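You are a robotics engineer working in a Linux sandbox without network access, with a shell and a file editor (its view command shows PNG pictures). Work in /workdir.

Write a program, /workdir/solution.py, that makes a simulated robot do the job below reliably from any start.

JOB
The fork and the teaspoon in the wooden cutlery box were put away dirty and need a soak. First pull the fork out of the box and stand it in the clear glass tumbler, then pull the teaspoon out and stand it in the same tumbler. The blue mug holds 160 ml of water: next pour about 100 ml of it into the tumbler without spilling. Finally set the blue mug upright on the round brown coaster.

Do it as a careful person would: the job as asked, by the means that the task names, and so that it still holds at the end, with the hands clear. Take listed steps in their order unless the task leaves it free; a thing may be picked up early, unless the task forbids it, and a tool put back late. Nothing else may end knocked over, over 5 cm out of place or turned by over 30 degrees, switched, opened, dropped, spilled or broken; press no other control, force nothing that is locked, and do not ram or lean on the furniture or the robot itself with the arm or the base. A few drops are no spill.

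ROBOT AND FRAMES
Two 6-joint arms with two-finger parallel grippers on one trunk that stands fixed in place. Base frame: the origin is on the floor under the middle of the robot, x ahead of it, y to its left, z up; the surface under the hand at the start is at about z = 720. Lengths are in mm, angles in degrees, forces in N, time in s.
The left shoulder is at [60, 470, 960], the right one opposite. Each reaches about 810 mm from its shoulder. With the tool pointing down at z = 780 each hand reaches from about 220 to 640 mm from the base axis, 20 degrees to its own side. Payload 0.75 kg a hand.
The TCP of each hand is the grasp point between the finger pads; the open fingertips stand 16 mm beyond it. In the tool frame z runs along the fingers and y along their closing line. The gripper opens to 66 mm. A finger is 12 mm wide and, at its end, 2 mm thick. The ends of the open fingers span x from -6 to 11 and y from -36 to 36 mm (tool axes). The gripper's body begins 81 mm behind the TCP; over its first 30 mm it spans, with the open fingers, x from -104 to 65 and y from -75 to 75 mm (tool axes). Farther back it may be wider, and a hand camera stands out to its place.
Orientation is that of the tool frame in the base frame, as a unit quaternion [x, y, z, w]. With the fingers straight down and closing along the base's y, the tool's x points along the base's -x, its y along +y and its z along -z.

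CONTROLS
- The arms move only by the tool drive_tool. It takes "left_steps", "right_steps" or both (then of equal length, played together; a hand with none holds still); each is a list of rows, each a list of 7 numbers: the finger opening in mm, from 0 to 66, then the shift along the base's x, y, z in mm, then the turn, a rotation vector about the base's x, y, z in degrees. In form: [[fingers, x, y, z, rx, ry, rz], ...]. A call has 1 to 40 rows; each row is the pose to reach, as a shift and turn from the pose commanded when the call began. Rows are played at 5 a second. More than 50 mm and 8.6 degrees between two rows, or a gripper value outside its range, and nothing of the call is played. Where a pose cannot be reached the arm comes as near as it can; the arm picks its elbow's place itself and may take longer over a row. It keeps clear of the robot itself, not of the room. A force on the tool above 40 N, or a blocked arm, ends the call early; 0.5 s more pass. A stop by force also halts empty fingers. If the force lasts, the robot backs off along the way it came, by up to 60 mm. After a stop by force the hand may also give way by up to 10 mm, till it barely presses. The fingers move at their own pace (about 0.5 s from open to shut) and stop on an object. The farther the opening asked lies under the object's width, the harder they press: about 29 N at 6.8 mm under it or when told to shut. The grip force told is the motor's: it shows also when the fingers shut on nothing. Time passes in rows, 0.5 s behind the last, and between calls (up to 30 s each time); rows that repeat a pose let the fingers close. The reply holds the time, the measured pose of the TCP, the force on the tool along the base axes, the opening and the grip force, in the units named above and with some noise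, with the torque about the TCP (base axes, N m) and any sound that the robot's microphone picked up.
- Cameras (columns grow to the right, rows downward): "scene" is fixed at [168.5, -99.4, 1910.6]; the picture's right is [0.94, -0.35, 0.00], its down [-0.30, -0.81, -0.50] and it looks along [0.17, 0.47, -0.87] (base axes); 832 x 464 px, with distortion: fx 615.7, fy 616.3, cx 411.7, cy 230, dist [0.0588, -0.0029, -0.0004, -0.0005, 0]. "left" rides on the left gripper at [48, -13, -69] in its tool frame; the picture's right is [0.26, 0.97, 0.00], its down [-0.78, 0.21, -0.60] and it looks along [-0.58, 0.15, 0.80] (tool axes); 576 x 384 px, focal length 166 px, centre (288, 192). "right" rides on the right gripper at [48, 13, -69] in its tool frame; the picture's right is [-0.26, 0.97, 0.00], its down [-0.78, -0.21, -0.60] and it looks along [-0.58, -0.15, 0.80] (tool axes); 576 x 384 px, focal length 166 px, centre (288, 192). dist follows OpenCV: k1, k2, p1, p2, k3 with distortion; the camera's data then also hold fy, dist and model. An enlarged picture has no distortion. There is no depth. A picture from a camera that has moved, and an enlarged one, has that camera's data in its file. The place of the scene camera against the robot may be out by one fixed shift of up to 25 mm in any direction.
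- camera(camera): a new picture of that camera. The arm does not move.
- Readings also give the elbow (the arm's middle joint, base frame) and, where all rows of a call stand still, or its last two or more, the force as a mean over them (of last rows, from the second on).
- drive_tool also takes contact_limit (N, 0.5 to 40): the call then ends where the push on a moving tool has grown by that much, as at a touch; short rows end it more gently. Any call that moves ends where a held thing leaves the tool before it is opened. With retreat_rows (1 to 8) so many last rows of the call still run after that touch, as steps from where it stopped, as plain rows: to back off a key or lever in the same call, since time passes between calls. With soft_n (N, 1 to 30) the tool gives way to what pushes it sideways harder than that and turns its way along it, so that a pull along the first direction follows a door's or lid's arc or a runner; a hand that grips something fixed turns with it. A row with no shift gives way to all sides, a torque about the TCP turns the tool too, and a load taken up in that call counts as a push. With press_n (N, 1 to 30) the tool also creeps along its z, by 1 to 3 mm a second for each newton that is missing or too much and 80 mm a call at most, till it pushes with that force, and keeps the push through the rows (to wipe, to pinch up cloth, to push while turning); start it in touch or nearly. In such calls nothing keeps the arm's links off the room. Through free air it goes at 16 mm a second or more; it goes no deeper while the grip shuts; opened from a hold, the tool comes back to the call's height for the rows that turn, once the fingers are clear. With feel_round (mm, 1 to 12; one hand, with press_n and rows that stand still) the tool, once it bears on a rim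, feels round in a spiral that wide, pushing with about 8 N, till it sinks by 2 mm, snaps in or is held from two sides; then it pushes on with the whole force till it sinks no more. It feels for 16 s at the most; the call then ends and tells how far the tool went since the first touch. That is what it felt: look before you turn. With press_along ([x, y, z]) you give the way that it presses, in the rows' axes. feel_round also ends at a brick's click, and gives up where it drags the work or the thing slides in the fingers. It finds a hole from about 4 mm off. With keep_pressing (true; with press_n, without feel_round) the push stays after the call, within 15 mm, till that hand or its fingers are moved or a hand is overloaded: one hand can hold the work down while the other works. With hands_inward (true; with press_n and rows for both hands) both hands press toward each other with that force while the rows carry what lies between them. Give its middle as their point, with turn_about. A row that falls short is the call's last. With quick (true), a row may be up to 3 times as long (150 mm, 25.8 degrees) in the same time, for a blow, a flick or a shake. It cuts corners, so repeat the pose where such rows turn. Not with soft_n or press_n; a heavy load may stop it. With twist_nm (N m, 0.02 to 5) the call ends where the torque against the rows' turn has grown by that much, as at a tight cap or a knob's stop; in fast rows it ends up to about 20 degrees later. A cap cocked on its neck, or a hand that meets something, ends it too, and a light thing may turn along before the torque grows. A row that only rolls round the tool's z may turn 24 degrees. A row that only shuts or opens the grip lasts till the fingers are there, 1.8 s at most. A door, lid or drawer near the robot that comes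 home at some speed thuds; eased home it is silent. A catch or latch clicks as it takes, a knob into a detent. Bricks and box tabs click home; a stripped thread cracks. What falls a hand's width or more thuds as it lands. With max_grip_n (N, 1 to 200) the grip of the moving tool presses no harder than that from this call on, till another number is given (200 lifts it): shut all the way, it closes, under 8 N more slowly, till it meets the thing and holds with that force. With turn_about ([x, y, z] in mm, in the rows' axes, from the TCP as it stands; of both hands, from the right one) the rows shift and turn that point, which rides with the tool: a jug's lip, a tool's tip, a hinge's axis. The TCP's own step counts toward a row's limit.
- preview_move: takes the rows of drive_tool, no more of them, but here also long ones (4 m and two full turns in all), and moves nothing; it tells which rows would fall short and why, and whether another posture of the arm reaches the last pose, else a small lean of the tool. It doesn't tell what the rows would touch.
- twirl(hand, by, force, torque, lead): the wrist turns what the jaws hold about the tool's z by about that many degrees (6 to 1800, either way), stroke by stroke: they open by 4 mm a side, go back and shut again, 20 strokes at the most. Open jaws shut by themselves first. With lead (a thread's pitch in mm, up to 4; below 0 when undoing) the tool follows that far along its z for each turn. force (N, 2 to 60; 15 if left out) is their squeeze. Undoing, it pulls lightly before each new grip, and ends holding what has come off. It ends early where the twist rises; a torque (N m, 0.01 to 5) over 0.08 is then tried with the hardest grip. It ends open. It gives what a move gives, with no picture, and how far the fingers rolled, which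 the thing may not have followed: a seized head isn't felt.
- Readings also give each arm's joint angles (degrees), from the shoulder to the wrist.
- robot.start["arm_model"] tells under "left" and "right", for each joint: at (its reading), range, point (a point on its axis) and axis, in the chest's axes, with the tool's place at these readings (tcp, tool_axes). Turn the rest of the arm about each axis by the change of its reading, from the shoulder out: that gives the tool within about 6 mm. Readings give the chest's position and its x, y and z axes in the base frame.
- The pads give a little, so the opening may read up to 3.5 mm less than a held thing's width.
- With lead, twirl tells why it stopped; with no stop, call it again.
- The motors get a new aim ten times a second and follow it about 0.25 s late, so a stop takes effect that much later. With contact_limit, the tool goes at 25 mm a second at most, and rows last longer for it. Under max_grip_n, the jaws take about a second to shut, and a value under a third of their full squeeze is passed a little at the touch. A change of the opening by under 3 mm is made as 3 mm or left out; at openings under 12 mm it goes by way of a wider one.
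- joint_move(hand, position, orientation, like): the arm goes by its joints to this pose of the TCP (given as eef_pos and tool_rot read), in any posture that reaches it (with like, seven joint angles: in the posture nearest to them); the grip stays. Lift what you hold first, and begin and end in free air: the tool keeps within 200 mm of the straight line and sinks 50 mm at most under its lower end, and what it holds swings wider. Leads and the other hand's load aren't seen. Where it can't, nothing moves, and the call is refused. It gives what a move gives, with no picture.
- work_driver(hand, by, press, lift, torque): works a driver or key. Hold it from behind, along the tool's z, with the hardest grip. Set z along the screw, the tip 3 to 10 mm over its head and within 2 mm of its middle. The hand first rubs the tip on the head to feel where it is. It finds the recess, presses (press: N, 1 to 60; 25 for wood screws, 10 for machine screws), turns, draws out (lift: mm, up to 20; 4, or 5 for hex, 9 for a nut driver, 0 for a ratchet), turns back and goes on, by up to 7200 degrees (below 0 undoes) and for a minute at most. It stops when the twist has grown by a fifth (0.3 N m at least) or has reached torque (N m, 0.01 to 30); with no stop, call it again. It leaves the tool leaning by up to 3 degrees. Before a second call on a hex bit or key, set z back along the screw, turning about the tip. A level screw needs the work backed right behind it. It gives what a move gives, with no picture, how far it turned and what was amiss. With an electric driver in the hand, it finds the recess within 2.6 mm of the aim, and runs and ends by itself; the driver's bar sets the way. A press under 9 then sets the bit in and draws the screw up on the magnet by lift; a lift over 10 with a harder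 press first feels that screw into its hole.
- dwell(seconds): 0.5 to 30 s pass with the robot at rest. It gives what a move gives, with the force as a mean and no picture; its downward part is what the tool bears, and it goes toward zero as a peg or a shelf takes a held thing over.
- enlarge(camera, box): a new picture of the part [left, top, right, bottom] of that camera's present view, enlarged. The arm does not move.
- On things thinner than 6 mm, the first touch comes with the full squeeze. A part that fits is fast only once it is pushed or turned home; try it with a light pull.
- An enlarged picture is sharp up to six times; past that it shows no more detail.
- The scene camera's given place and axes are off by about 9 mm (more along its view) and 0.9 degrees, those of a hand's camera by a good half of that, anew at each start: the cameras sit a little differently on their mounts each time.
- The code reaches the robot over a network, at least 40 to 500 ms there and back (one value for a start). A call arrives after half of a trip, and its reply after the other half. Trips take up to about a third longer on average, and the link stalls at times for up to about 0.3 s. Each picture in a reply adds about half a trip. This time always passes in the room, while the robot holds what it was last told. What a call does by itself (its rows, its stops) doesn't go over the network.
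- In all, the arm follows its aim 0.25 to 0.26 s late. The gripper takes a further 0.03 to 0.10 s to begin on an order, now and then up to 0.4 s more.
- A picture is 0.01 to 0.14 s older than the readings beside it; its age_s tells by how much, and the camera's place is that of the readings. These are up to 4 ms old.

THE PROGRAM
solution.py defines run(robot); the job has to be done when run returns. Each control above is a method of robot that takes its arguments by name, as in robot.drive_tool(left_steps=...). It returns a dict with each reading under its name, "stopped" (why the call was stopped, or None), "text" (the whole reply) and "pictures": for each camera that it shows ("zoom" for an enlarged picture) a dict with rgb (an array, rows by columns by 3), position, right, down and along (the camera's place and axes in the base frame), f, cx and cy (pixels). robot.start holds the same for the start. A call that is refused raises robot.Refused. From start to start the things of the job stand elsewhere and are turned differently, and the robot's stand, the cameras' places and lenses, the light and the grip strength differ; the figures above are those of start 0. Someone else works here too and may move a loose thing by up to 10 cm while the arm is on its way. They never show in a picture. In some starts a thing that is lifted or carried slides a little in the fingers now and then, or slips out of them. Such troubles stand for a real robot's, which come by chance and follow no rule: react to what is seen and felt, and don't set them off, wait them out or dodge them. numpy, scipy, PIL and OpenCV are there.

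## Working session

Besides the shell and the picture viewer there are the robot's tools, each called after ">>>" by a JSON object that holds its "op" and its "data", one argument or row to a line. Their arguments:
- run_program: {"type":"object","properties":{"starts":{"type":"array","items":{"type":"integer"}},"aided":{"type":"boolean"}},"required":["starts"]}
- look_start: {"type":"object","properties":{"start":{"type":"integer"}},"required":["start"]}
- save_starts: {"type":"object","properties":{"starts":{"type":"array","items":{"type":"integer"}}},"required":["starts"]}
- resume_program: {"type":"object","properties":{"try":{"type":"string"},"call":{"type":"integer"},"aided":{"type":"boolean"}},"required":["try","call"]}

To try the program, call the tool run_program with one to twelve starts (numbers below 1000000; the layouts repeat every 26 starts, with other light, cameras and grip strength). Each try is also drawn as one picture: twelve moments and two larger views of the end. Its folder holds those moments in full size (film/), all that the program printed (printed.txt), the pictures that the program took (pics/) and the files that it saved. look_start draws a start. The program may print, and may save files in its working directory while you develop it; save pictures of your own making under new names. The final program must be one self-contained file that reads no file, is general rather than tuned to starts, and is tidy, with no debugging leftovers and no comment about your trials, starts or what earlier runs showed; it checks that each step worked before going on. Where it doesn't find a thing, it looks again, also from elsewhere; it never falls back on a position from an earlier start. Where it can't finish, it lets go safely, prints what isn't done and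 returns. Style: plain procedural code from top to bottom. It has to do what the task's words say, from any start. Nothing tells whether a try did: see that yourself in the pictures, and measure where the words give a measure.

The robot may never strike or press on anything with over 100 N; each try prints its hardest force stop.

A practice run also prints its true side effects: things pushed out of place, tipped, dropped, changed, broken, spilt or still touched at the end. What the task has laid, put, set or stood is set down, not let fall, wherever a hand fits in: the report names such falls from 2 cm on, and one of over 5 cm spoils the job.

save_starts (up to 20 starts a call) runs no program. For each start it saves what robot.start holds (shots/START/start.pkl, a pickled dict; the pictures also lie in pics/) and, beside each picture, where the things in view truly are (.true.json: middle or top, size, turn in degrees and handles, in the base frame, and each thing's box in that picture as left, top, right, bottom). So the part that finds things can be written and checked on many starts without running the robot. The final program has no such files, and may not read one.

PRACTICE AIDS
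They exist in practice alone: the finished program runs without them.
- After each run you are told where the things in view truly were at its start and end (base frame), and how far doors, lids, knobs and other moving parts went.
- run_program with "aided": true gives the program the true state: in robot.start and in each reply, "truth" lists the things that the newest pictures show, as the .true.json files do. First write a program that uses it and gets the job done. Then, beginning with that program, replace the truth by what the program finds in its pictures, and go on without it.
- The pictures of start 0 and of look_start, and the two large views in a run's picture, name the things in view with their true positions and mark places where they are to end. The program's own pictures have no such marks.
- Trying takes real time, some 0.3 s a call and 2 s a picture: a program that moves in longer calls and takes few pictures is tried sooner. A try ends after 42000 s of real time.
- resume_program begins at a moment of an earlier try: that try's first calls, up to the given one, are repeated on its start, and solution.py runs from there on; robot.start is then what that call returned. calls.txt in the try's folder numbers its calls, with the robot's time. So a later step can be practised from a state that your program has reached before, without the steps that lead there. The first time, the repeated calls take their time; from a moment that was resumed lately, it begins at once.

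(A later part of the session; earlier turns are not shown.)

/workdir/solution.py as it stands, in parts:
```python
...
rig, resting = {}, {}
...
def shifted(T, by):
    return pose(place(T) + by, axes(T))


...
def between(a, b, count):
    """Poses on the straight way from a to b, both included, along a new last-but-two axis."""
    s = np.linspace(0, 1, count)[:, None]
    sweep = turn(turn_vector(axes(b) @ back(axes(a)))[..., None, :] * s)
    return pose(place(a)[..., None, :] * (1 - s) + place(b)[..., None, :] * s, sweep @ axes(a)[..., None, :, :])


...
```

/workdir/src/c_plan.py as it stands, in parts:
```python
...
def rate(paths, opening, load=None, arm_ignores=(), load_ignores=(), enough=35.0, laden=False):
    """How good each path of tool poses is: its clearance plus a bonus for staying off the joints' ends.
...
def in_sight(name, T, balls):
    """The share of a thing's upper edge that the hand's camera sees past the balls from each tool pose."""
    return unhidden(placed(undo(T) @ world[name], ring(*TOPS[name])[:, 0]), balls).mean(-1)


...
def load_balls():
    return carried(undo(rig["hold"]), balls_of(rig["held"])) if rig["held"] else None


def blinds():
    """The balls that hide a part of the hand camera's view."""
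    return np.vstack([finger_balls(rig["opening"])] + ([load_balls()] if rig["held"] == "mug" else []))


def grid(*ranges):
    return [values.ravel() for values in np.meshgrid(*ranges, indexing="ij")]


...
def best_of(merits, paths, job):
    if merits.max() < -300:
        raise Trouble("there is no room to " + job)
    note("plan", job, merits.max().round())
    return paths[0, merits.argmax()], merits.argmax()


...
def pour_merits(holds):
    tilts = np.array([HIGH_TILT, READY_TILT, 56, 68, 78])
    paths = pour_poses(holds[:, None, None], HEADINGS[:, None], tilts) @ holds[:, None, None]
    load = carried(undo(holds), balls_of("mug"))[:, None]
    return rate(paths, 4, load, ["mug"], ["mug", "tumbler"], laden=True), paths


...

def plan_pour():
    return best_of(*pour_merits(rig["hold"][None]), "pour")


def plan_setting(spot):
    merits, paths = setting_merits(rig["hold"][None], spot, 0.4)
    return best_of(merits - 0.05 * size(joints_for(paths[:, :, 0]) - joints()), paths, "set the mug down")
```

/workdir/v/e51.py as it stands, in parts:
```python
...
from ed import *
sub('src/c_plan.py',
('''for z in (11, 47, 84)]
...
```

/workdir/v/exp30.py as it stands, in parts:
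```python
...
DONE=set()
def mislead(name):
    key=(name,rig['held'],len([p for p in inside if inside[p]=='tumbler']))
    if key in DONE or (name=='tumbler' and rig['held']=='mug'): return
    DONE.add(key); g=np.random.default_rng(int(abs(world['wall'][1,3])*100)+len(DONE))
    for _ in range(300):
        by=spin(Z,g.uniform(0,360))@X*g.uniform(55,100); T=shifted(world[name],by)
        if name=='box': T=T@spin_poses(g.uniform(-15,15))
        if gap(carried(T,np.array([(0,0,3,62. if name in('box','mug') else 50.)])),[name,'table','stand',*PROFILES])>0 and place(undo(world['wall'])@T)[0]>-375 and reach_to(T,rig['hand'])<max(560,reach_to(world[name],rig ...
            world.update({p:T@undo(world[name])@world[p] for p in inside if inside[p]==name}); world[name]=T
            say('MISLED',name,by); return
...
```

```bash
cd /workdir && cat src/f_job.py
```

```text
def approach(name, planner):
    """Measure a thing, go to the start of the path planned to it, and look once more.

    Returns the path, corrected by that last look, and what else the planner chose.
    """
    for again in range(3):
        was = world[name]
        locate(name, near=planner()[0][0])
        moved = apart(world[name], was) > 14
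        if moved and name == "tumbler" and "tumbler" in inside.values():
            sight_in_tumbler([piece for piece in inside if inside[piece] == "tumbler"])
        (path, choice), planned = planner(), place(world[name])
        travel(path[0])
        if still_there(name) or (again and not moved):
            return shifted(path, place(world[name]) - planned), choice
    raise Trouble("the %s does not stay in its place" % name)


# ---------------------------------------------------------------- the fork and the teaspoon

ABOVE_BOX = {"fork": 4, "teaspoon": 6}
SEEN_AT_REST, SEEN_ON_TABLE = 0.5, 0.6


def sight_piece(name, spread=(2.5, 2, 2, 1.5, 2, 2.5)):
    """Fit a piece that lies on the table, or its part that stands out of the box. Returns its pose and a score."""
    guess = world[name]
    frame = np.concatenate([spine(name)[6:, :3] + [x, 0, z] for x in (-35, 35) for z in (-20, 20)])
    pic = close_view(placed(guess, frame))
    outline = in_view(cutlery_outline(name, ABOVE_BOX[name]), undo(tool()) @ guess, blinds())
    T, score = fit([pic], outline, guess, spread, tries=round(2400 * spread[0]))
    note("piece", name, T, score, pic, guess)
    return T, score


def sight_in_hand():
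    """Fit the held piece in the fingers, where it can swing and they may hide it. Returns whether it was seen.

    One that is not seen counts as lost if the fingers have closed up, or are shut and something was heard to fall.
    """
    name, points = rig["held"], load_balls()[:, :3]
    if unhidden(points, finger_balls(3)).mean() > 0.3:
        swings = pose([4, 0, 8], spin(Y, np.sign(points[0, 0]) * np.array([0, -15, -30, -45]))) @ pose([-4, 0, -8])
        pic = close_view(placed(tool() @ swings[[0, 3]], np.concatenate([points - [25, 15, 0], points + [25, 15, 0]])))
        fits = [fit([pic], in_view(cutlery_outline(name), guess, blinds()), guess, [2, 1.5, 2.5, 4, 3, 2.5], True)
                for guess in swings @ undo(rig["hold"])]
        borne = np.array([support(pic, name, T) for T, _ in fits])
        T, score = fits[borne.argmax() if borne.max() > 1.2 * borne[0] + 0.05 else 0]
        note("held", name, T, score, pic, undo(rig["hold"]))
        note("borne", np.round(borne, 2).tolist())
        if score > 0.42:
            rig.update(hold=undo(T), thud=False)
            return True
    if reading("grip_width") < 0.4 and (rig["width"] > 1 or rig["thud"]):
        part_with_load()
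        raise Trouble("the %s is not in the fingers" % name)
    return False


def sight_in_tumbler(names):
    """Record how these pieces lean in the tumbler, seen from two places or else four. Returns those that don't."""
    toward, roll, lean, aside = grid(np.arange(0, 360, 3), [0, 40, 140, 180, -140, -40], [28, 34, 40],
                                     [-16, -8, 0, 8, 16])
    foot = np.c_[np.sqrt(37**2 - aside**2) - 78 * np.tan(np.radians(lean)), aside, 0 * aside + TUMBLER_FLOOR + 2]
    missing, pics, used = list(names), [], []
    while missing and len(pics) < 4:
        for _ in range(2):
            used.append(vantage("tumbler", world["tumbler"], used, slant=10, margin=60))
            travel(used[-1])
            if measure("tumbler", world["tumbler"]) is None:
                locate("tumbler")
            pics.append(close_view(surround("tumbler", shifted(world["tumbler"], 55 * Z), 58)))
        for name in list(missing):
            T, score = find_piece(pics[-2:], name, leaning(name, toward, roll, lean, foot))
            if score > SEEN_AT_REST:
                world[name], inside[name] = T, "tumbler"
                missing.remove(name)
    return missing


def sight_on_table(name, spot, reach):
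    """Fit a piece that lies on the table within reach of a spot, seen from a new place. Returns its pose and score."""
    middle = pose([*spot[:2], TABLE])
    travel(vantage("bare spot", middle, [tool()], slant=10, margin=reach / 3))
    pic, poses = close_view(placed(middle, ring(100 + reach / 2, 0)[:, 0])), lying(name, spot, reach)
    points = placed(poses, spine(name)[[3, 11], :3])
    on_top = np.abs(placed(undo(world["wall"]), points)[..., 0] + 190) < 225
    free = unblocked(points, place(eye(pic, rig["errors"])), []) & unhidden(placed(undo(tool()), points), blinds())
    poses = poses[(on_top & free).all(1)]
    return find_piece([pic], name, poses) if len(poses) else (middle, 0.0)


def search_table(name, spots):
    """Look for a piece around these spots, then closely at the best match. Returns whether it lies there."""
    T = max((sight_on_table(name, spot, 168) for spot in spots), key=lambda found: found[1])[0]
    T, score = sight_on_table(name, placed(T, spine(name)[:, :3]).mean(0), 14)
    if score > SEEN_ON_TABLE:
        world[name], inside[name] = T, "table"
    return score > SEEN_ON_TABLE


def search_piece(name):
    """Find a piece that has left the fingers: in the box, on the table near its way, in the tumbler, or aside."""
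    world[name] = world["box"] @ pose(IN_BOX[name])
    locate("box")
    T, score = sight_piece(name, (9, 4, 4, 3, 6, 15))
    if score > SEEN_AT_REST:
        world[name], inside[name] = T, "box"
        return
    del world[name]
    y, x = grid([0, 240, -240], [-100, -300])
    spots = placed(world["wall"], np.c_[x, y + place(undo(world["wall"]) @ world["tumbler"])[1] / 2, 0 * x])
    if not (search_table(name, spots[:2]) or not sight_in_tumbler([name]) or search_table(name, spots[2:])):
        raise Trouble("the %s was not found" % name)


def pinch_in_box(name):
    """Shut the fingers on a piece in the box. Returns the tool's way out with it, and the hold."""
    grip(CUTLERY_OPENING)
    path, hold = approach("box", lambda: plan_piece(name))
    note("grasp", name, joints_for(path[3]), "steep", np.degrees(np.arcsin(np.hypot(hold[1, 2], hold[2, 2]))).round())
    T, score = sight_piece(name)
    if score < 0.42:
        other, better = sight_piece(name, (9, 4, 4, 3, 6, 15))
        if better > max(0.42, score + 0.1):
            world[name] = other
            raise Trouble("the %s has shifted in the box" % name)
    if score < 0.35:
        del inside[name]
        raise Trouble("the %s is not in the box" % name)
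    path = shifted(path, place(T) - place(world[name]))
    slide(path[3], 40, 1.5)
    grip(20, 0)
    return path[3:], hold


def pinch_on_table(name):
    """Set the fingertips on the table astride a piece and shut them. Returns the tool's way up, and the hold."""
    grip(2 * spine(name)[11, 3] + 17)
    path, hold = plan_piece(name)
    travel(path[0])
    T, score = sight_piece(name, (5, 3, 3, 3, 3, 3))
    if score < 0.35:
        del inside[name]
        raise Trouble("the %s is not where it lay" % name)
    path = shifted(path, (place(T @ hold) - place(path[3])) * [1, 1, 0])
    slide(shifted(path[3], 10 * Z), 30, 1.5)
    grip(*[rig["opening"]] * 15, press_n=4)
    note("pressed", place(tool()) - place(path[3]), np.round(reading("force")))
    note("snap", "pressed", world[name], name)
    grip(0, press_n=4)
    note("pressed", place(tool()) - place(path[3]), np.round(reading("force")))
    return path[3:], hold


def take_piece(name):
    source = inside[name]
    way_out, hold = pinch_in_box(name) if source == "box" else pinch_on_table(name)
    take_on(name, hold, way_out)
    play(joints_for(way_out[1:]), 60, 20)
    note("lifted", reading("grip_width"), reading("finger_force"), place(tool()) - place(way_out[-1]))
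    if not sight_in_hand() and source == "box":
        world[name], inside[name] = lifted[name][0], "box"
        locate("box")
        if sight_piece(name)[1] > 0.5:
            rig.update(held=None, hold=None)
            raise Trouble("the fingers missed the " + name)
        take_on(name, hold, way_out)


def release_piece():
    part_with_load()
    grip(*np.linspace(reading("grip_width") + 12, 36, 3))
    slide(tool() @ pose([0, 0, -60]), 50)
    grip(OPEN)


def stand_piece(name):
    """Take a piece, stand it in the tumbler and see that it stays there. One that slipped out is looked for first."""
    if not rig["held"] and name not in inside:
        search_piece(name)
    if inside.get(name) == "tumbler":
        return
    if not rig["held"]:
        take_piece(name)
    path = approach("tumbler", plan_stand)[0]
    foot = spine(name)[0, :3]
    planned = placed(path @ undo(rig["hold"]), foot)
    sight_in_hand()
    astray = placed(path @ undo(rig["hold"]), foot) - planned
    if size(astray[0]) > 30:
        raise Trouble("the %s has swung in the fingers" % name)
    path = shifted(path, -astray)
    note("stand", name, joints_for(path[-1]))
    play(joints_for(path[:-1]), 50, 20)
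    slide(path[-1], 35, 2.5)
    note("snap", "down", world["tumbler"], "tumbler")
    sight_in_hand()
    if not still_there("tumbler") or apart(tool() @ undo(rig["hold"]) @ pose(foot), world["tumbler"]) > 48:
        play(joints_for(path[::-1]), 50, 20)
        raise Trouble("the %s went past the tumbler" % name)
    release_piece()
    if name in sight_in_tumbler([piece for piece in PROFILES if piece == name or inside.get(piece) == "tumbler"]):
        raise Trouble("the %s does not stand in the tumbler" % name)


# ---------------------------------------------------------------- the mug

FILLING, WANTED, LEEWAY = 160.0, 100.0, 14.0
LIFTING_REACH = 585.0
# A brisk pour as shares of its swing, five a second, and the degrees it goes beyond the tilt that a slow pour needs.
# A slow trickle would leave the lip as scattered drops.
SWING = np.array([0.06, 0.19, 0.38, 0.57, 0.76, 0.91, 0.97, 1, 1, 0.94, 0.76, 0.56, 0.36, 0.17, 0.04, 0, 0])
OVERSWING, STEEPEST = 4.45, 82.0
# What the mug may have done in the fingers (stayed, swung or slid): the slide, the doubt, and a handicap on the score.
HOLD_CHANGES = [(0, [1, 2, 3, 4, 3, 3], 0), (0, [1.5, 5, 8, 9, 5, 7], 0.03), (20, [1, 3, 8, 4, 3, 3], 0.03)]


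def volume(level, tilt):
    """Millilitres in the tilted mug under a surface that meets its axis at this height."""
    x = np.linspace(-1, 1, 101) * MUG_BORE
    depth = np.maximum(np.asarray(level)[..., None] - MUG_FLOOR + np.multiply.outer(np.tan(np.radians(tilt)), x), 0)
    return (2 * np.sqrt(MUG_BORE**2 - x**2) * depth).sum(-1) * (x[1] - x[0]) / 1000


def tilt_keeping(millilitres):
    tilts = np.arange(85.0, 0, -1)
    return np.interp(millilitres, volume(MUG_HEIGHT - MUG_BORE * np.tan(np.radians(tilts)), tilts), tilts)


def water_line(pic, mug):
    """The height at the mug's axis of the plane in which the wall turns cooler in colour, and how clearly it does."""
    viewer, up = place(undo(mug) @ eye(pic, rig["errors"])), mug[2, :3]
    wall, levels = ring(MUG_BORE, 0, count=121)[:, 0], np.arange(8, 80, 0.25)
    points = wall + (levels[:, None] - wall @ up / up[2])[..., None] * Z
    mouth = points + (viewer - points) * (MUG_HEIGHT - points[..., 2:]) / (viewer[2] - points[..., 2:])
    seen = (size(mouth[..., :2]) < MUG_BORE - 1) & (np.abs(points[..., 2] - 51) < 41)
    seen &= unhidden(placed(undo(true_pose(pic["joints"], rig["errors"])) @ mug, points), finger_balls(rig["opening"]))
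    warmth = sample(tones(pic), project(pic, placed(mug, points)))[..., 1]
    step = cv2.filter2D(warmth, -1, np.sign(np.arange(-10.0, 11))[:, None] / 10)
    seen = cv2.erode(seen.astype(np.uint8), np.ones((21, 1)))
    clear = (np.clip(step, -0.1, 0.1) * seen).sum(1) / np.maximum(seen.sum(1), 15)
    return levels[clear.argmax()], clear.max()


def water_in(pic, mug):
    level, clear = water_line(pic, mug)
    note("water", level, "%.3f tilt %.1f ml %.0f w %.1f" % (clear, tilt_of(mug), volume(level, tilt_of(mug)), reading("grip_width")))
    return float(volume(level, tilt_of(mug))) if clear > 0.018 else None


def sight_mug_in_hand():
    """Fit the mug in the fingers, where it can swing and slide. Returns the millilitres seen in it, or None."""
    guess, pinch = undo(rig["hold"]), place(rig["hold"] @ pose([4, 0, 6]))
    pic = close_view(placed(tool() @ guess, np.concatenate([ring(52, 95)[:, 0], ring(36, 8)[:, 0]])))
    if reading("grip_width") < 1:
        part_with_load()
        raise Trouble("the mug is not in the fingers")
    fits, blue, rim = [], marked_blue(pic), in_view(mug_outline, guess, finger_balls(0) * [1, 1, 1, 0.7])
    for slid, spread, handicap in HOLD_CHANGES:
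        T, score = fit([blue], rim, guess @ pose(-slid * Z), spread, True, tries=12000, blur=5.0,
                       pivot=pose(pinch + slid * Z, spin(Z, bearing(pinch))))
        fits.append((T, score - handicap))
    T, score = max(fits, key=lambda result: result[1])
    note("held", "mug", T, score, pic, guess)
    if score < 0.3:
        return None
    rig.update(hold=undo(T), middle=placed(T, 42 * Z))
    return water_in(pic, tool() @ T)


def check_hold():
    """Put the mug back, to be taken anew, once its rim has slid close to the fingertips."""
    if place(rig["hold"])[2] > MUG_HEIGHT - 11 + (180 - tilt_of(rig["hold"])) / 4:
        put_back()
        raise Trouble("the mug slid in the fingers")


def take_mug(planner):
    grip(44)
    path = approach("mug", planner)[0]
    note("grasp", "mug", joints_for(path[2]), "slant %.0f" % (180 - tilt_of(path[2])), "clear", gap(arm_balls(path, 44), ["mug"]).min())
    slide(path[2], 35, 1.2)
    grip(34, 26, 20, 15, 0)
    take_on("mug", undo(world["mug"]) @ tool(), shifted(tool(), np.outer([0, CARRY_HEIGHT], Z)))
    sight_mug_in_hand()
    play(joints()[None], 10, 4, weight=1.0)
    slide(path[3], 25)
    sight_mug_in_hand()
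    check_hold()


def release_mug(standing):
    """Lower the mug to a pose till what is under it bears it, open the fingers and draw them out."""
    sight_mug_in_hand()
    slide(shifted(standing, 12 * Z) @ rig["hold"], 40, 2)
    slide(shifted(standing, -1 * Z) @ rig["hold"], 12)
    play(joints()[None], 10, 4, weight=0.0)
    note("snap", "set", standing, "coaster")
    part_with_load()
    grip(14, 22, 30)
    slide(tool() @ pose([0, 0, -68]), 40)
    grip(OPEN)


def put_back():
    """Return the held thing, if there is one, to where it was taken from."""
    if not rig["held"]:
        return
    way = lifted[rig["held"]]
    above = way[-1] @ rig["hold"]
    if apart(above, tool()) > 25:
        travel(above)
    if rig["held"] == "mug":
        release_mug(way[0])
    else:
        play(joints_for(way[::-1] @ rig["hold"]), 50, 20)
        release_piece()


def carry_mug(spot):
    """Take the mug and stand it on a spot of the table."""
    if not rig["held"]:
        take_mug(lambda: plan_carry(spot))
    path = plan_setting(spot)[0]
    travel(path[0])
    release_mug(path[2] @ undo(rig["hold"]))


def fetch_mug():
    """Where the mug stands too far out for the working arm to lift, have the other arm stand it between the two."""
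    worker = nearer_hand("box")
    if rig["held"] or reach_to(world["mug"], worker) > LIFTING_REACH:
        use_hand("left" if worker == "right" else "right")
        carry_mug(free_spot(SIDE))
        locate("mug")
    use_hand(worker)


def pour():
    """Take the mug and pour the wanted amount in a brisk swing, with another if the water line tells of too little."""
    if not water["full"]:
        water["full"] = water_in(locate("mug"), world["mug"]) or FILLING
    if water["poured"] > WANTED - LEEWAY:
        return
    if not rig["held"]:
        attempt(fetch_mug)
        take_mug(plan_mug)
    heading = HEADINGS[approach("tumbler", plan_pour)[1]]

    def tilted(tilts):
        return joints_for(pour_poses(rig["hold"], heading, np.array(tilts)) @ rig["hold"])

    sight_mug_in_hand()
    check_hold()
    play(tilted(np.linspace(HIGH_TILT, READY_TILT, 6)), 45, 10)
    note("pour", heading, tilted([READY_TILT, 75]).round().tolist())
    sight_mug_in_hand()
    needed = tilt_keeping(water["full"] - WANTED)
    peak = min(needed + OVERSWING, STEEPEST)
    for _ in range(2):
        play(tilted([READY_TILT]), 20, 8)
        steps = np.vstack([joints(), tilted(READY_TILT + SWING * (peak - READY_TILT))])
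        if perform(steps, np.ones(len(steps))):
            play(steps[-1:], 90, 28)
        left = sight_mug_in_hand()
        water["poured"] = water["full"] - left if left else WANTED
        note("poured", peak, water)
        note("snap", "poured", world["tumbler"], "tumbler")
        if water["poured"] > WANTED - LEEWAY:
            break
        reached = peak + tilt_of(tool() @ undo(rig["hold"])) - READY_TILT
        peak = min(reached + 0.8 * (needed - tilt_keeping(left)), STEEPEST)
    play(tilted(np.linspace(READY_TILT, HIGH_TILT, 6)), 45, 10)


def set_mug_down():
    """Set the mug on the coaster and see that it stands in its middle.

    It is taken anew where the hold won't reach the coaster, and held up for a look where it has missed the coaster.
    """
    if rig["held"] and setting_merits(rig["hold"][None], on_coaster(), 0.4)[0].max() < 10:
        carry_mug(free_spot({rig["hand"], nearer_hand("coaster")}))
    if not rig["held"]:
        use_hand(nearer_hand("coaster"))
        if apart(world["mug"], world["coaster"]) > 70:
            locate("coaster", doubt=12)
        elif not coaster_under_mug(locate("mug")):
            take_mug(lambda: plan_carry(on_coaster()))
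    if rig["held"]:
        check_hold()
        path = approach("coaster", lambda: plan_setting(on_coaster()))[0]
        release_mug(path[2] @ undo(rig["hold"]))
    else:
        carry_mug(on_coaster())
    pic = locate("mug")
    left = water_in(pic, world["mug"])
    if left:
        water["poured"] = water["full"] - left
    if not coaster_under_mug(pic) or apart(world["mug"], world["coaster"]) > 13:
        raise Trouble("the mug does not stand in the middle of the coaster")


# ---------------------------------------------------------------- the job

def check_result():
    use_hand(nearer_hand("box"))
    missing = sight_in_tumbler(PROFILES)
    if missing:
        raise Trouble("the %s is no longer seen in the tumbler" % missing[0])
    if abs(water["poured"] - WANTED) > 20:
        raise Trouble("%.0f ml were poured instead of %.0f" % (water["poured"], WANTED))


def back_off():
    """Raise what the fingers hold, or open them and draw them back where they are among the things."""
    if rig["held"]:
        rise = np.clip(TABLE + 125 - carried(tool(), load_balls())[:, 2].min(), 0, 45 if rig["held"] == "mug" else 120)
        goal = shifted(tool(), rise * (Z + 0.15 * unit(shoulder() - place(tool()))))
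    elif tool()[2, 3] < TABLE + 190:
        grip(max(rig["opening"], 34))
        goal = tool() @ pose([0, 0, -65])
    else:
        return
    stopped = follow(joints_for(between(tool(), goal, 6)), 40)
    if stopped and "left the tool" in stopped and rig["held"]:
        part_with_load()


def attempt(step, *things):
    """Do a step of the job, going on from wherever it had got to when it meets trouble."""
    for _ in range(5):
        try:
            return step(*things)
        except (Trouble, rig["robot"].Refused) as trouble:
            print("Trying again: %s." % trouble)
            note("retry", trouble)
            back_off()
    return step(*things)


def clear_hand():
    """Put back what the hand still holds and take the arm away from the table."""
    try:
        attempt(put_back)
        attempt(park)
    except (Trouble, rig["robot"].Refused) as trouble:
        print("The %s hand could not be cleared: %s." % (rig["hand"], trouble))


def run(robot):
    rig.update(robot=robot, readings=robot.start)
    resting.clear()
    water.update(full=None, poured=0.0)
    to_do = ["stand the fork", "stand the teaspoon", "pour the water", "set the mug on the coaster", "check the result"]
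    try:
        attempt(chart_table)
        attempt(fetch_mug)
        attempt(stand_piece, "fork")
        to_do.pop(0)
        attempt(stand_piece, "teaspoon")
        to_do.pop(0)
        attempt(pour)
        to_do.pop(0)
        attempt(set_mug_down)
        to_do.pop(0)
        check_result()
        print("The job is done: about %.0f ml were poured." % water["poured"])
    except (Trouble, robot.Refused) as trouble:
        print("Stopping, since %s. Not done: %s." % (trouble, ", ".join(to_do)))
        note("stop", trouble)
        back_off()
    clear_hand()
```

```bash
cd /workdir && cat src/e_moves.py; cat v/t62.py
```

```text
# ---------------------------------------------------------------- moving and looking

def take_on(name, hold, way_up):
    """Record that a thing is in the fingers, with the tool at hold in its frame, and the tool's way up with it."""
    del world[name]
    inside.pop(name, None)
    lifted[name] = way_up @ undo(hold)
    rig.update(held=name, hold=hold, thud=False, width=reading("grip_width"))


def part_with_load():
    """Record that the held thing is out of the fingers, and where it left them."""
    world[rig["held"]] = tool() @ undo(rig["hold"])
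    if rig["held"] == "mug":
        world["mug"] = upright(world["mug"], 0)
        world["mug"][2, 3] = min(world["mug"][2, 3], TABLE + COASTER_HEIGHT)
    rig.update(held=None, hold=None, weight=0.0)


def play(path, speed, spin_rate, weight=None):
    """Follow a path. In a stretched arm friction alone can read as a push, so there it goes on once, more slowly."""
    stopped = follow(path, speed, spin_rate, weight)
    if stopped and "force" in stopped and joints()[2] < 75:
        stopped = follow(path[size(path - joints()).argmin():], speed / 2, spin_rate / 2, weight)
    if stopped and "left the tool" in stopped and rig["held"]:
        part_with_load()
    if stopped:
        raise Trouble("a move ended early: " + stopped)


def grip(*openings, **options):
    rig["opening"] = openings[-1]
    drive([[opening, 0, 0, 0, 0, 0, 0] for opening in openings + openings[-1:]], **options)


def pace():
    return (85.0, 20.0) if rig["held"] == "mug" else (120.0, 26.0)


def ways_to(goal):
    """Level and arched ways from here to a tool pose, each with its merit.

    A held mug neither tilts more nor hangs lower than at the ends, and stays low where there is room for it.
    """
    u = np.linspace(0, 1, 25)
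    s = (u * u * (3 - 2 * u))[:, None]
    direct = true_pose(joints() * (1 - s) + joints_for(goal) * s, rig["errors"])
    beneath = ["table", "coaster"] if rig["held"] == "mug" else []
    if beneath:
        mugs = direct @ undo(rig["hold"])
        mugs[:, 2, 3] = np.interp(s[:, 0], [0, 1], mugs[[0, -1], 2, 3])
        direct = levelled(mugs, np.interp(s[:, 0], [0, 1], tilt_of(mugs[[0, -1]])) + 3) @ rig["hold"]
    rise, inward = grid([0, 30, 60, 100, 150, 210], [0, 50, 110, -60])
    home = unit((shoulder() - place(direct)) * [1, 1, 0])
    ways = shifted(direct, np.sin(np.pi * u)[:, None] * (rise[:, None, None] * Z + inward[:, None, None] * home))
    merits = rate(ways[:, 1:-1, None], rig["opening"], load_balls(), load_ignores=beneath, enough=45)
    low = bool(beneath) & (rise == 0) & (merits.min(1) > np.clip(merits[:, [0, -1]].min(1) - 3, 15, 32))
    jerky = np.abs(np.diff(joints_for(ways), axis=1)).max((1, 2)) > 28
    return ways, merits.mean(1) + low * (25 - 0.2 * np.abs(inward)) - 1000 * jerky - 0.02 * np.hypot(rise, inward)


def travel(goal):
    ways, merits = ways_to(goal)
    if merits.max() < -60:
        raise Trouble("there is no free way for the arm")
    play(joints_for(ways[merits.argmax(), 1:]), *pace())


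def slide(goal, speed=50.0, within=None):
    """Go straight to a tool pose, and creep after it until the tool is within so many millimetres."""
    play(joints_for(between(tool(), goal, 9)[1:]), speed, pace()[1])
    for _ in range(3 if within else 0):
        if size(place(tool()) - place(goal)) < within:
            break
        play(joints_for(goal)[None], 10.0, 4.0)
    note("slid", place(tool()) - place(goal)) if within else None


def vantage(name, T, avoid=(), near=None, slant=28, margin=15):
    """A tool pose with a free, slanting view of a thing, close to a posture and unlike those to avoid.

    The weight of a held piece of cutlery should not tend to swing it between the fingers there.
    """
    chance = np.random.default_rng(len(avoid))
    heading, pitch, roll, up, across, distance = chance.uniform(-1, 1, (6, 2500))
    middle = place(T) + 0.7 * TOPS[name][1] * Z
    if rig["held"] == "mug":
        R = spin(Z, 180 * heading) @ axes(rig["hold"])
    else:
        R = facing(bearing(middle - shoulder()) + 60 * heading, 28 + 34 * pitch, 105 * roll)
    rays = rotated(R, unit(np.c_[0.3 * up - 0.08, across * (1.1 if rig["held"] else 0.4), np.ones(len(up))]))
    eyes = middle - rays * (310 + 80 * distance)[:, None]
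    poses = pose(eyes - rotated(R, place(rig["lens"])), R)
    merit = rate(poses[:, None], rig["opening"], load_balls(), enough=45) * (poses[:, 2, 3] > TABLE + 235)
    poses, eyes, rays, distance, merit = (values[merit > 25] for values in (poses, eyes, rays, distance, merit))
    if not len(poses):
        raise Trouble("there is no place from which to see the " + name)
    points = placed(T, np.concatenate([ring(TOPS[name][0] + margin, z, count=9)[:, 0] for z in (3, TOPS[name][1])]))
    seen = unhidden(placed(undo(poses), points), blinds()).mean(1) + unblocked(points, eyes[:, None], [name]).mean(1)
    askew = np.abs(np.degrees(np.arccos(-rays[:, 2])) - (40 if name == "box" else slant))
    q = joints_for(poses)
    merit = (0.5 * merit + (105 + 3 * margin) * seen - 0.8 * askew - 0.02 * askew**2 - 5 * distance
             - (0.45 if rig["held"] == "mug" else 0.15) * size(q - (joints() if near is None else joints_for(near))))
    if rig["held"] in PROFILES:
        merit -= 0.7 * np.abs(axes(poses)[:, 2] @ np.cross(load_balls()[:, :3].mean(0), Y))
    for other in avoid:
        merit += 0.6 * np.minimum(size(q - joints_for(other)), 85)
    for best in np.argsort(-merit)[:12]:
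        if ways_to(poses[best])[1].max() > 0:
            break
    return poses[best]


def locate(name, guesses=None, doubt=6.0, near=None, learn=False):
    """Measure where a thing stands. Where it isn't at a guess, search wide pictures and look from elsewhere."""
    guesses, missed, used = guesses or [(world[name], 1.0)], [], []
    for _ in range(8):
        guess = max(guesses, key=lambda g: g[1] * 0.4**sum(size(place(g[0]) - m) < 25 for m in missed))[0]
        used.append(vantage(name, guess, used if missed and size(place(guess) - missed[-1]) < 25 else (), near))
        travel(used[-1])
        pic = measure(name, guess, doubt, learn, tilt=2.5 if missed and name == "mug" else 0.6)
        if pic is not None:
            if name == "mug" and not learn:
                world[name] = pose(place(world[name]), spin(Z, handle_bearing(pic, world[name])))
            return pic
        missed.append(place(guess))
        guesses += [found for found in candidates([wide_view()], name, guess, (132, 132)) if found[1] > 0.25]
        doubt = max(doubt, 10)
    raise Trouble("the %s was not found" % name)


def calibrate_camera():
    """Find the hand camera's mount and colour cast from the grey fingers, which fill its picture's lower corners."""
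    grip(OPEN)
    pic = wide_view()
    cast = np.roll(pic["rgb"], 110, 1)[-25:, :220].mean((0, 1)) / [1, 1.04, 1.08]
    rig.update({key: pic[key] for key in ("lens", "f", "cx", "cy")}, balance=cast.mean() / cast)
    fit([pic], finger_outline, np.eye(4), [0.3, 0.3, 0.3, 0.1, 0.1, 0.1], True, learn_above=0.5)


def survey():
    """Wide pictures of the table from above."""
    calibrate_camera()
    pics = []
    for inward, radius, pitch in ((-20, 290, -5), (10, 290, -8), (28, 270, 10), (48, 260, -10), (62, 270, -8),
                                  (70, 300, 10), (55, 380, -10)):
        heading = -SIDE[rig["hand"]] * inward
        T = pose(shoulder() * [1, 1, 0] + spin(Z, heading) @ [radius, 0, 1100], facing(heading, pitch))
        play(np.linspace(joints(), joints_for(T), 8)[1:], 170, 30)
        pics.append(wide_view())
    return pics


def guesses_in(pics, name, slack):
    middle = pose([430, 470 if rig["hand"] == "left" else -250, TABLE])
    return candidates(pics, name, middle, (264, 540), slack)


def calibrate_arm(name):
    """Learn the arm's errors from three more views of a thing that has just been measured."""
    used, good = [tool()], 0
    for _ in range(5):
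        used.append(vantage(name, world[name], used))
        travel(used[-1])
        good += measure(name, world[name], 0, learn=True) is not None
        if good == 3:
            rig["calibrated"] = True
            return
    raise Trouble("the views of the %s do not agree" % name)


def chart_table():
    """Choose the arm that has the things before it, calibrate it on the box, and find everything else."""
    world.clear()
    inside.clear()
    world.update(dict.fromkeys(("table", "stand", "arms", "uncharted"), pose(TABLE * Z)))
    for hand in ("left", "right"):
        take_hand(hand)
        park()
    for hand in ("right", "left", "right"):
        take_hand(hand)
        pics = survey()
        note("hand", [guesses_in(pics, name, 3)[0][1] for name in ("mug", "coaster", "box")], pics)
        if np.mean([guesses_in(pics, name, 3)[0][1] for name in ("mug", "coaster")]) > 0.4:
            break
        park()
    locate("box", guesses_in(pics, "box", 3), 18, learn=True)
    world["wall"] = world["box"]
    calibrate_arm("box")
    world["wall"] = world["box"]
    for name in PROFILES:
        world[name], inside[name] = world["box"] @ pose(IN_BOX[name]), "box"
    for name in ("kettle", "jar", "mug", "tumbler", "coaster"):
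        spot, likely = guesses_in(pics, name, 1)[0]
        note("likely", name, spot, likely)
        if likely > 0.44:
            world[name] = spot
    del world["uncharted"]
    for name in ("coaster", "mug", "tumbler"):
        locate(name, guesses_in(pics, name, 1), 10)
    world["far end"] = pose([0, max(world[name][1, 3] for name in TOPS if name in world), TABLE])


def shift_chart(by):
    world.update({name: shifted(T, by) for name, T in world.items() if name not in ("stand", "arms")})


def use_hand(hand):
    """Go on with this hand. The second one is calibrated on the mug, which also tells how its chart is offset."""
    if hand != rig["hand"]:
        park()
        before = resting[rig["hand"]] = dict(rig)
        take_hand(hand)
        rig.update(resting.get(hand, {}), readings=before["readings"])
        shift_chart(rig["offset"] - before["offset"])
    if not rig["calibrated"]:
        was, world["uncharted"] = world["mug"], world["table"]
        calibrate_camera()
        locate("mug", doubt=18, learn=True)
        calibrate_arm("mug")
        del world["uncharted"]
        if apart(world["mug"], was) < 60:
            rig["offset"], world["mug"] = (place(world["mug"]) - place(was)) * [1, 1, 0], was
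            shift_chart(rig["offset"])
import sys,re; sys.path.insert(0,'/workdir/tools')
from dbg import *
for d in sorted(glob.glob('/workdir/runs/039_start*')+glob.glob('/workdir/runs/051_start*')):
    m=re.search(r'^ *(\d+) c\d+ t\d+ pour ([\d.]+) ',open(d+'/log.txt').read(),re.M)
    if not m: continue
    p=L(glob.glob(d+'/%02d_*.pkl'%(int(m[1])-1))[0]); h=float(m[2]); out=[]
    T0=pour_poses(rig['hold'],h,np.array(HIGH_TILT))@rig['hold']
    for lim in (0,30,45):
        x,y=grid(np.arange(-lim,lim+1,15.),np.arange(-lim,lim+1,15.))
        T=shifted(T0,np.c_[x,y,0*x]); seen=in_sight('tumbler',T,blinds())
        r=rate(between(T,T0,3),4,load_balls(),laden=True); i=np.argmax(r+200*np.minimum(seen,.5)-.2*np.hypot(x,y))
        out.append('%.2f/%3.0f (%3.0f,%3.0f)'%(seen[i],r[i],x[i],y[i]))
    print(d[-12:],*out,sep='  ')
```

```bash
cd /workdir && python3 - <<'E'
p='src/c_plan.py'; s=open(p).read()
old='''def plan_pour():
    return best_of(*pour_merits(rig["hold"][None]), "pour")
'''
new='''def plan_pour():
    """The best pour's tool poses, the first of them moved aside for a view of the tumbler, and its heading's index."""
    path, way = best_of(*pour_merits(rig["hold"][None]), "pour")
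    x, y = grid(np.arange(-45.0, 46, 15), np.arange(-45.0, 46, 15))
    aside = shifted(path[0], np.c_[x, y, 0 * x])
    merit = rate(between(aside, path[0], 3), 4, load_balls(), laden=True) - 0.2 * np.hypot(x, y)
    path[0] = aside[np.argmax(merit + 200 * np.minimum(in_sight("tumbler", aside, blinds()), 0.5))]
    return path, way
'''
assert old in s
open(p,'w').write(s.replace(old,new))
p='v/exp30.py'; s=open(p).read()
open(p,'w').write(s.replace("if key in DONE or (name=='tumbler' and rig['held']=='mug'): return","if key in DONE: return"))
E
python3 tools/build.py v/exp30.py && python3 -c "import ast;ast.parse(open('/workdir/solution.py').read())" && sed -n 115,175p src/d_find.py
```

```text
def in_view(outline_from, T, balls):
    """An outline maker that leaves out what the balls hide of a thing at T, all in the tool frame."""
    def visible(viewer):
        pieces = outline_from(viewer)
        seen = unhidden(placed(T, pieces[:, 0]), balls)
        return pieces[seen] if seen.mean() > 0.12 else pieces
    return visible


def measure(name, guess, doubt=6.0, learn=False, tilt=0.6):
    """Fit a thing standing near the guess in a new close picture. Returns the picture, or None if it isn't there."""
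    pic = close_view(surround(name, guess, 20 + 1.2 * doubt))
    height, tilt = (0.3, 0.1) if learn else (2.0, tilt)
    spread = [doubt, doubt, height, tilt, tilt, min(doubt, 10) / 1.5 if name == "box" else 0.01] if doubt else None
    outline = in_view(OUTLINES[name], undo(tool()) @ guess, blinds())
    T, score = fit([marked_blue(pic) if name == "mug" else pic], outline, guess, spread,
                   tries=12000 if name == "box" else 4000, learn_above=GOOD_FIT[name] + 0.05 if learn else None)
    note("measure", name, T, score, pic, guess)
    if score < GOOD_FIT[name]:
        return None
    T = upright(T, TOPS[name][1])
    world.update({piece: T @ undo(world[name]) @ world[piece] for piece in inside if inside[piece] == name})
    world[name] = T
    return pic


def still_there(name):
    """Measure a thing again from where the hand is. False only where it should be in view and is not."""
    note("seen", name, in_sight(name, tool(), blinds()))
    return in_sight(name, tool(), blinds()) < 0.3 or measure(name, world[name], 4) is not None


def coaster_under_mug(pic):
    """Whether a picture shows the coaster's brown edge around the near side of the mug's foot. Records where."""
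    foot = shifted(world["mug"], -COASTER_HEIGHT * Z)
    toward = bearing(place(undo(foot) @ eye(pic, rig["errors"])))
    within, edge, beyond = (ring(radius, 4, toward - 95, toward + 95, 51) for radius in (45, 50, 60))
    T = fit([pic], lambda viewer: edge, foot, [5, 5, 2, 0.6, 0.6, 0.01], tries=4000)[0]
    redness = [np.median(sample(tones(pic), project(pic, placed(T, arc[:, 0])))[:, 2]) for arc in (within, beyond)]
    note("off", apart(T, foot), redness[0] - redness[1])
    if redness[0] < redness[1] + 0.06:
        return False
    world["coaster"] = upright(T, 4)
    return True


def without(pic, names):
    """A copy of a picture that lacks the edges of these pieces of cutlery, or of the tumbler's rim."""
    pic = {key: value for key, value in pic.items() if key != "edges"}
    for name in names:
        if name in PROFILES:
            y, z, half = PROFILES[name].T
            border = np.r_[np.c_[half, y, z], np.c_[-half, y, z][::-1]]
        else:
            border = np.r_[ring(39.6, 91), ring(37.5, 91, 360, 0)].reshape(-1, 3)
        border = [project(pic, placed(world[name], border)).round().astype(np.int32)]
        cv2.polylines(cv2.fillPoly(edges(pic, 0), border, 0), border, True, 0, 4)
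    return pic
```

>>> {"op": "run_program", "data": {
  "starts": [132,150,151,140]
}}

```text
start 132: the program ran to its end; ended at 679 s after 344 calls; force stops 0; side effects: none; picture: runs/054_start132/film.png
truly, at the start (base frame, mm): fork middle [588.0, -307.0, 804.0], turned 85.0 degrees; tumbler middle [276.0, -310.0, 766.0], turned 177.0 degrees; teaspoon middle [634.0, -325.0, 784.0], turned -97.0 degrees; mug middle [330.0, -91.0, 767.0], turned -180.0 degrees; coaster middle [459.0, -224.0, 723.0], turned -176.0 degrees; kettle lid middle [339.0, -493.0, 935.0], turned to -0.0 degrees (shut 0.0, open 82.0); kettle middle [315.0, -504.0, 835.0], turned -155.0 degrees; kettle base middle [342.0, -491.0, 730.0], turned -95.0 degrees; lid middle [513.0, 138.0, 930.0], turned -95.0 degrees; water bottle middle [513.0, 138.0, 826.0], turned -95.0 degrees
truly, at the end (base frame, mm): fork middle [255.0, -331.0, 809.0], turned -131.0 degrees; tumbler middle [276.0, -309.0, 766.0], turned 177.0 degrees; teaspoon middle [271.0, -297.0, 788.0], turned -51.0 degrees; mug middle [478.0, -227.0, 773.0], turned -7.0 degrees; coaster middle [460.0, -224.0, 723.0], turned -176.0 degrees; kettle lid middle [339.0, -493.0, 935.0], turned to -0.0 degrees (shut 0.0, open 82.0); kettle middle [315.0, -504.0, 835.0], turned -155.0 degrees; kettle base middle [342.0, -491.0, 730.0], turned -95.0 degrees; lid middle [513.0, 138.0, 930.0], turned -95.0 degrees
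truly, parts that move: kettle lid turns from 0 (shut) to 82 (open) degrees: -0 at the start, -0 to -0 on the way, -0 at the end; kettle switch turns from 0 (shut) to 14 (open) degrees: -0 at the start, -0 to -0 on the way, -0 at the end
Trying again: the mug does not stand in the middle of the coaster.
The job is done: about 98 ml were poured.

start 150: the program ran to its end; ended at 632 s after 342 calls; force stops 0; side effects: none; picture: runs/054_start150/film.png
truly, at the start (base frame, mm): fork middle [589.0, -177.0, 804.0], turned 88.0 degrees; tumbler middle [414.0, -244.0, 766.0], turned 5.0 degrees; teaspoon middle [636.0, -192.0, 784.0], turned -94.0 degrees; mug middle [277.0, -26.0, 767.0], turned -74.0 degrees; coaster middle [447.0, -37.0, 723.0], turned -140.0 degrees; kettle lid middle [349.0, -439.0, 935.0], turned to -0.0 degrees (shut 0.0, open 82.0); lid middle [454.0, 124.0, 873.0], turned -82.0 degrees; kettle middle [326.0, -450.0, 835.0], turned -152.0 degrees; coffee jar middle [454.0, 124.0, 801.0], turned -82.0 degrees; lid middle [489.0, 263.0, 930.0], turned -92.0 degrees; kettle base middle [352.0, -436.0, 730.0], turned -92.0 degrees; kettle switch middle [258.0, -486.0, 757.0], turned to -0.0 degrees (shut 0.0, open 14.0); sugar bowl lid middle [598.0, 79.0, 796.0], turned -72.0 degrees; mug middle [308.0, 242.0, 767.0], turned -92.0 degrees; water bottle middle [489.0, 263.0, 826.0], turned -92.0 degrees; sugar bowl middle [598.0, 79.0, 752.0], turned -72.0 degrees
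truly, at the end (base frame, mm): fork middle [386.0, -230.0, 809.0], turned 165.0 degrees; tumbler middle [414.0, -244.0, 766.0], turned 5.0 degrees; teaspoon middle [417.0, -231.0, 788.0], turned -87.0 degrees; mug middle [468.0, -41.0, 773.0], turned -9.0 degrees; coaster middle [447.0, -37.0, 723.0], turned -140.0 degrees; kettle lid middle [349.0, -439.0, 935.0], turned to -0.0 degrees (shut 0.0, open 82.0); kettle middle [326.0, -450.0, 835.0], turned -152.0 degrees; lid middle [489.0, 263.0, 930.0], turned -92.0 degrees; kettle switch middle [258.0, -486.0, 757.0], turned to -0.0 degrees (shut 0.0, open 14.0); kettle base middle [352.0, -436.0, 730.0], turned -92.0 degrees; mug middle [308.0, 242.0, 767.0], turned -92.0 degrees; water bottle middle [489.0, 263.0, 826.0], turned -92.0 degrees
truly, parts that move: kettle lid turns from 0 (shut) to 82 (open) degrees: -0 at the start, -0 to -0 on the way, -0 at the end; kettle switch turns from 0 (shut) to 14 (open) degrees: -0 at the start, -0 to -0 on the way, -0 at the end
Trying again: the fork went past the tumbler.
Trying again: the teaspoon went past the tumbler.
Trying again: the mug does not stand in the middle of the coaster.
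The job is done: about 104 ml were poured.

start 151: the program ran to its end; ended at 633 s after 352 calls; force stops 1, the hardest at 45 N; side effects: none; picture: runs/054_start151/film.png
truly, at the start (base frame, mm): fork middle [588.0, -177.0, 804.0], turned 96.0 degrees; tumbler middle [239.0, -173.0, 766.0], turned -172.0 degrees; teaspoon middle [636.0, -186.0, 784.0], turned -85.0 degrees; mug middle [257.0, 60.0, 767.0], turned 112.0 degrees; coaster middle [455.0, -148.0, 723.0], turned 46.0 degrees; lid middle [412.0, 103.0, 873.0], turned -74.0 degrees; kettle lid middle [377.0, -379.0, 935.0], turned to -0.0 degrees (shut 0.0, open 82.0); coffee jar middle [412.0, 103.0, 801.0], turned -74.0 degrees; water bottle middle [427.0, 246.0, 826.0], turned -84.0 degrees; sugar bowl lid middle [560.0, 79.0, 796.0], turned -64.0 degrees; mug middle [251.0, 199.0, 767.0], turned -84.0 degrees; lid middle [553.0, 239.0, 827.0], turned -79.0 degrees; sugar bowl middle [560.0, 79.0, 752.0], turned -64.0 degrees; kettle middle [355.0, -394.0, 835.0], turned -144.0 degrees; tea tin middle [553.0, 239.0, 776.0], turned -79.0 degrees; kettle base middle [380.0, -377.0, 730.0], turned -84.0 degrees
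truly, at the end (base frame, mm): fork middle [230.0, -147.0, 808.0], turned 108.0 degrees; tumbler middle [238.0, -175.0, 766.0], turned -171.0 degrees; teaspoon middle [223.0, -162.0, 790.0], turned -86.0 degrees; mug middle [475.0, -159.0, 773.0], turned -40.0 degrees; coaster middle [458.0, -148.0, 723.0], turned 45.0 degrees; kettle lid middle [377.0, -379.0, 935.0], turned to -0.0 degrees (shut 0.0, open 82.0); lid middle [427.0, 246.0, 930.0], turned -84.0 degrees; kettle middle [355.0, -394.0, 835.0], turned -144.0 degrees; water bottle middle [427.0, 246.0, 826.0], turned -84.0 degrees; kettle base middle [380.0, -377.0, 730.0], turned -84.0 degrees
truly, parts that move: kettle lid turns from 0 (shut) to 82 (open) degrees: -0 at the start, -0 to -0 on the way, -0 at the end; kettle switch turns from 0 (shut) to 14 (open) degrees: -0 at the start, -0 to -0 on the way, -0 at the end
Trying again: the fork went past the tumbler.
Trying again: a move ended early: stopped in row 18 (right hand): the force on the tool passed its limit at 45 N (the readings are from after the stop); the commanded pose is now the measured one.
Trying again: the mug does not stand in the middle of the coaster.
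The job is done: about 101 ml were poured.

start 140: the program ran to its end; ended at 623 s after 303 calls; force stops 0; side effects: none; picture: runs/054_start140/film.png
truly, at the start (base frame, mm): fork middle [607.0, -203.0, 804.0], turned 96.0 degrees; tumbler middle [317.0, -188.0, 766.0], turned 103.0 degrees; teaspoon middle [655.0, -211.0, 784.0], turned -85.0 degrees; mug middle [316.0, 29.0, 767.0], turned 105.0 degrees; coaster middle [493.0, -166.0, 723.0], turned -6.0 degrees; lid middle [431.0, 76.0, 873.0], turned -74.0 degrees; kettle lid middle [402.0, -451.0, 935.0], turned to -0.0 degrees (shut 0.0, open 82.0); lid middle [445.0, 219.0, 930.0], turned -84.0 degrees; coffee jar middle [431.0, 76.0, 801.0], turned -74.0 degrees; water bottle middle [445.0, 219.0, 826.0], turned -84.0 degrees; kettle middle [380.0, -466.0, 835.0], turned -144.0 degrees; mug middle [269.0, 172.0, 767.0], turned -84.0 degrees; sugar bowl lid middle [579.0, 52.0, 796.0], turned -64.0 degrees; lid middle [572.0, 212.0, 827.0], turned -79.0 degrees; sugar bowl middle [579.0, 52.0, 752.0], turned -64.0 degrees; kettle base middle [404.0, -448.0, 730.0], turned -84.0 degrees
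truly, at the end (base frame, mm): fork middle [299.0, -212.0, 809.0], turned -121.0 degrees; tumbler middle [317.0, -188.0, 766.0], turned 103.0 degrees; teaspoon middle [316.0, -174.0, 788.0], turned -61.0 degrees; mug middle [507.0, -150.0, 773.0], turned 46.0 degrees; coaster middle [493.0, -166.0, 723.0], turned -6.0 degrees; kettle lid middle [402.0, -451.0, 935.0], turned to -0.0 degrees (shut 0.0, open 82.0); kettle middle [380.0, -466.0, 835.0], turned -144.0 degrees; lid middle [445.0, 219.0, 930.0], turned -84.0 degrees; kettle base middle [404.0, -448.0, 730.0], turned -84.0 degrees; water bottle middle [445.0, 219.0, 826.0], turned -84.0 degrees
truly, parts that move: kettle lid turns from 0 (shut) to 82 (open) degrees: -0 at the start, -0 to -0 on the way, -0 at the end; kettle switch turns from 0 (shut) to 14 (open) degrees: -0 at the start, -0 to -0 on the way, -0 at the end
Trying again: the teaspoon went past the tumbler.
The job is done: about 112 ml were poured.
```

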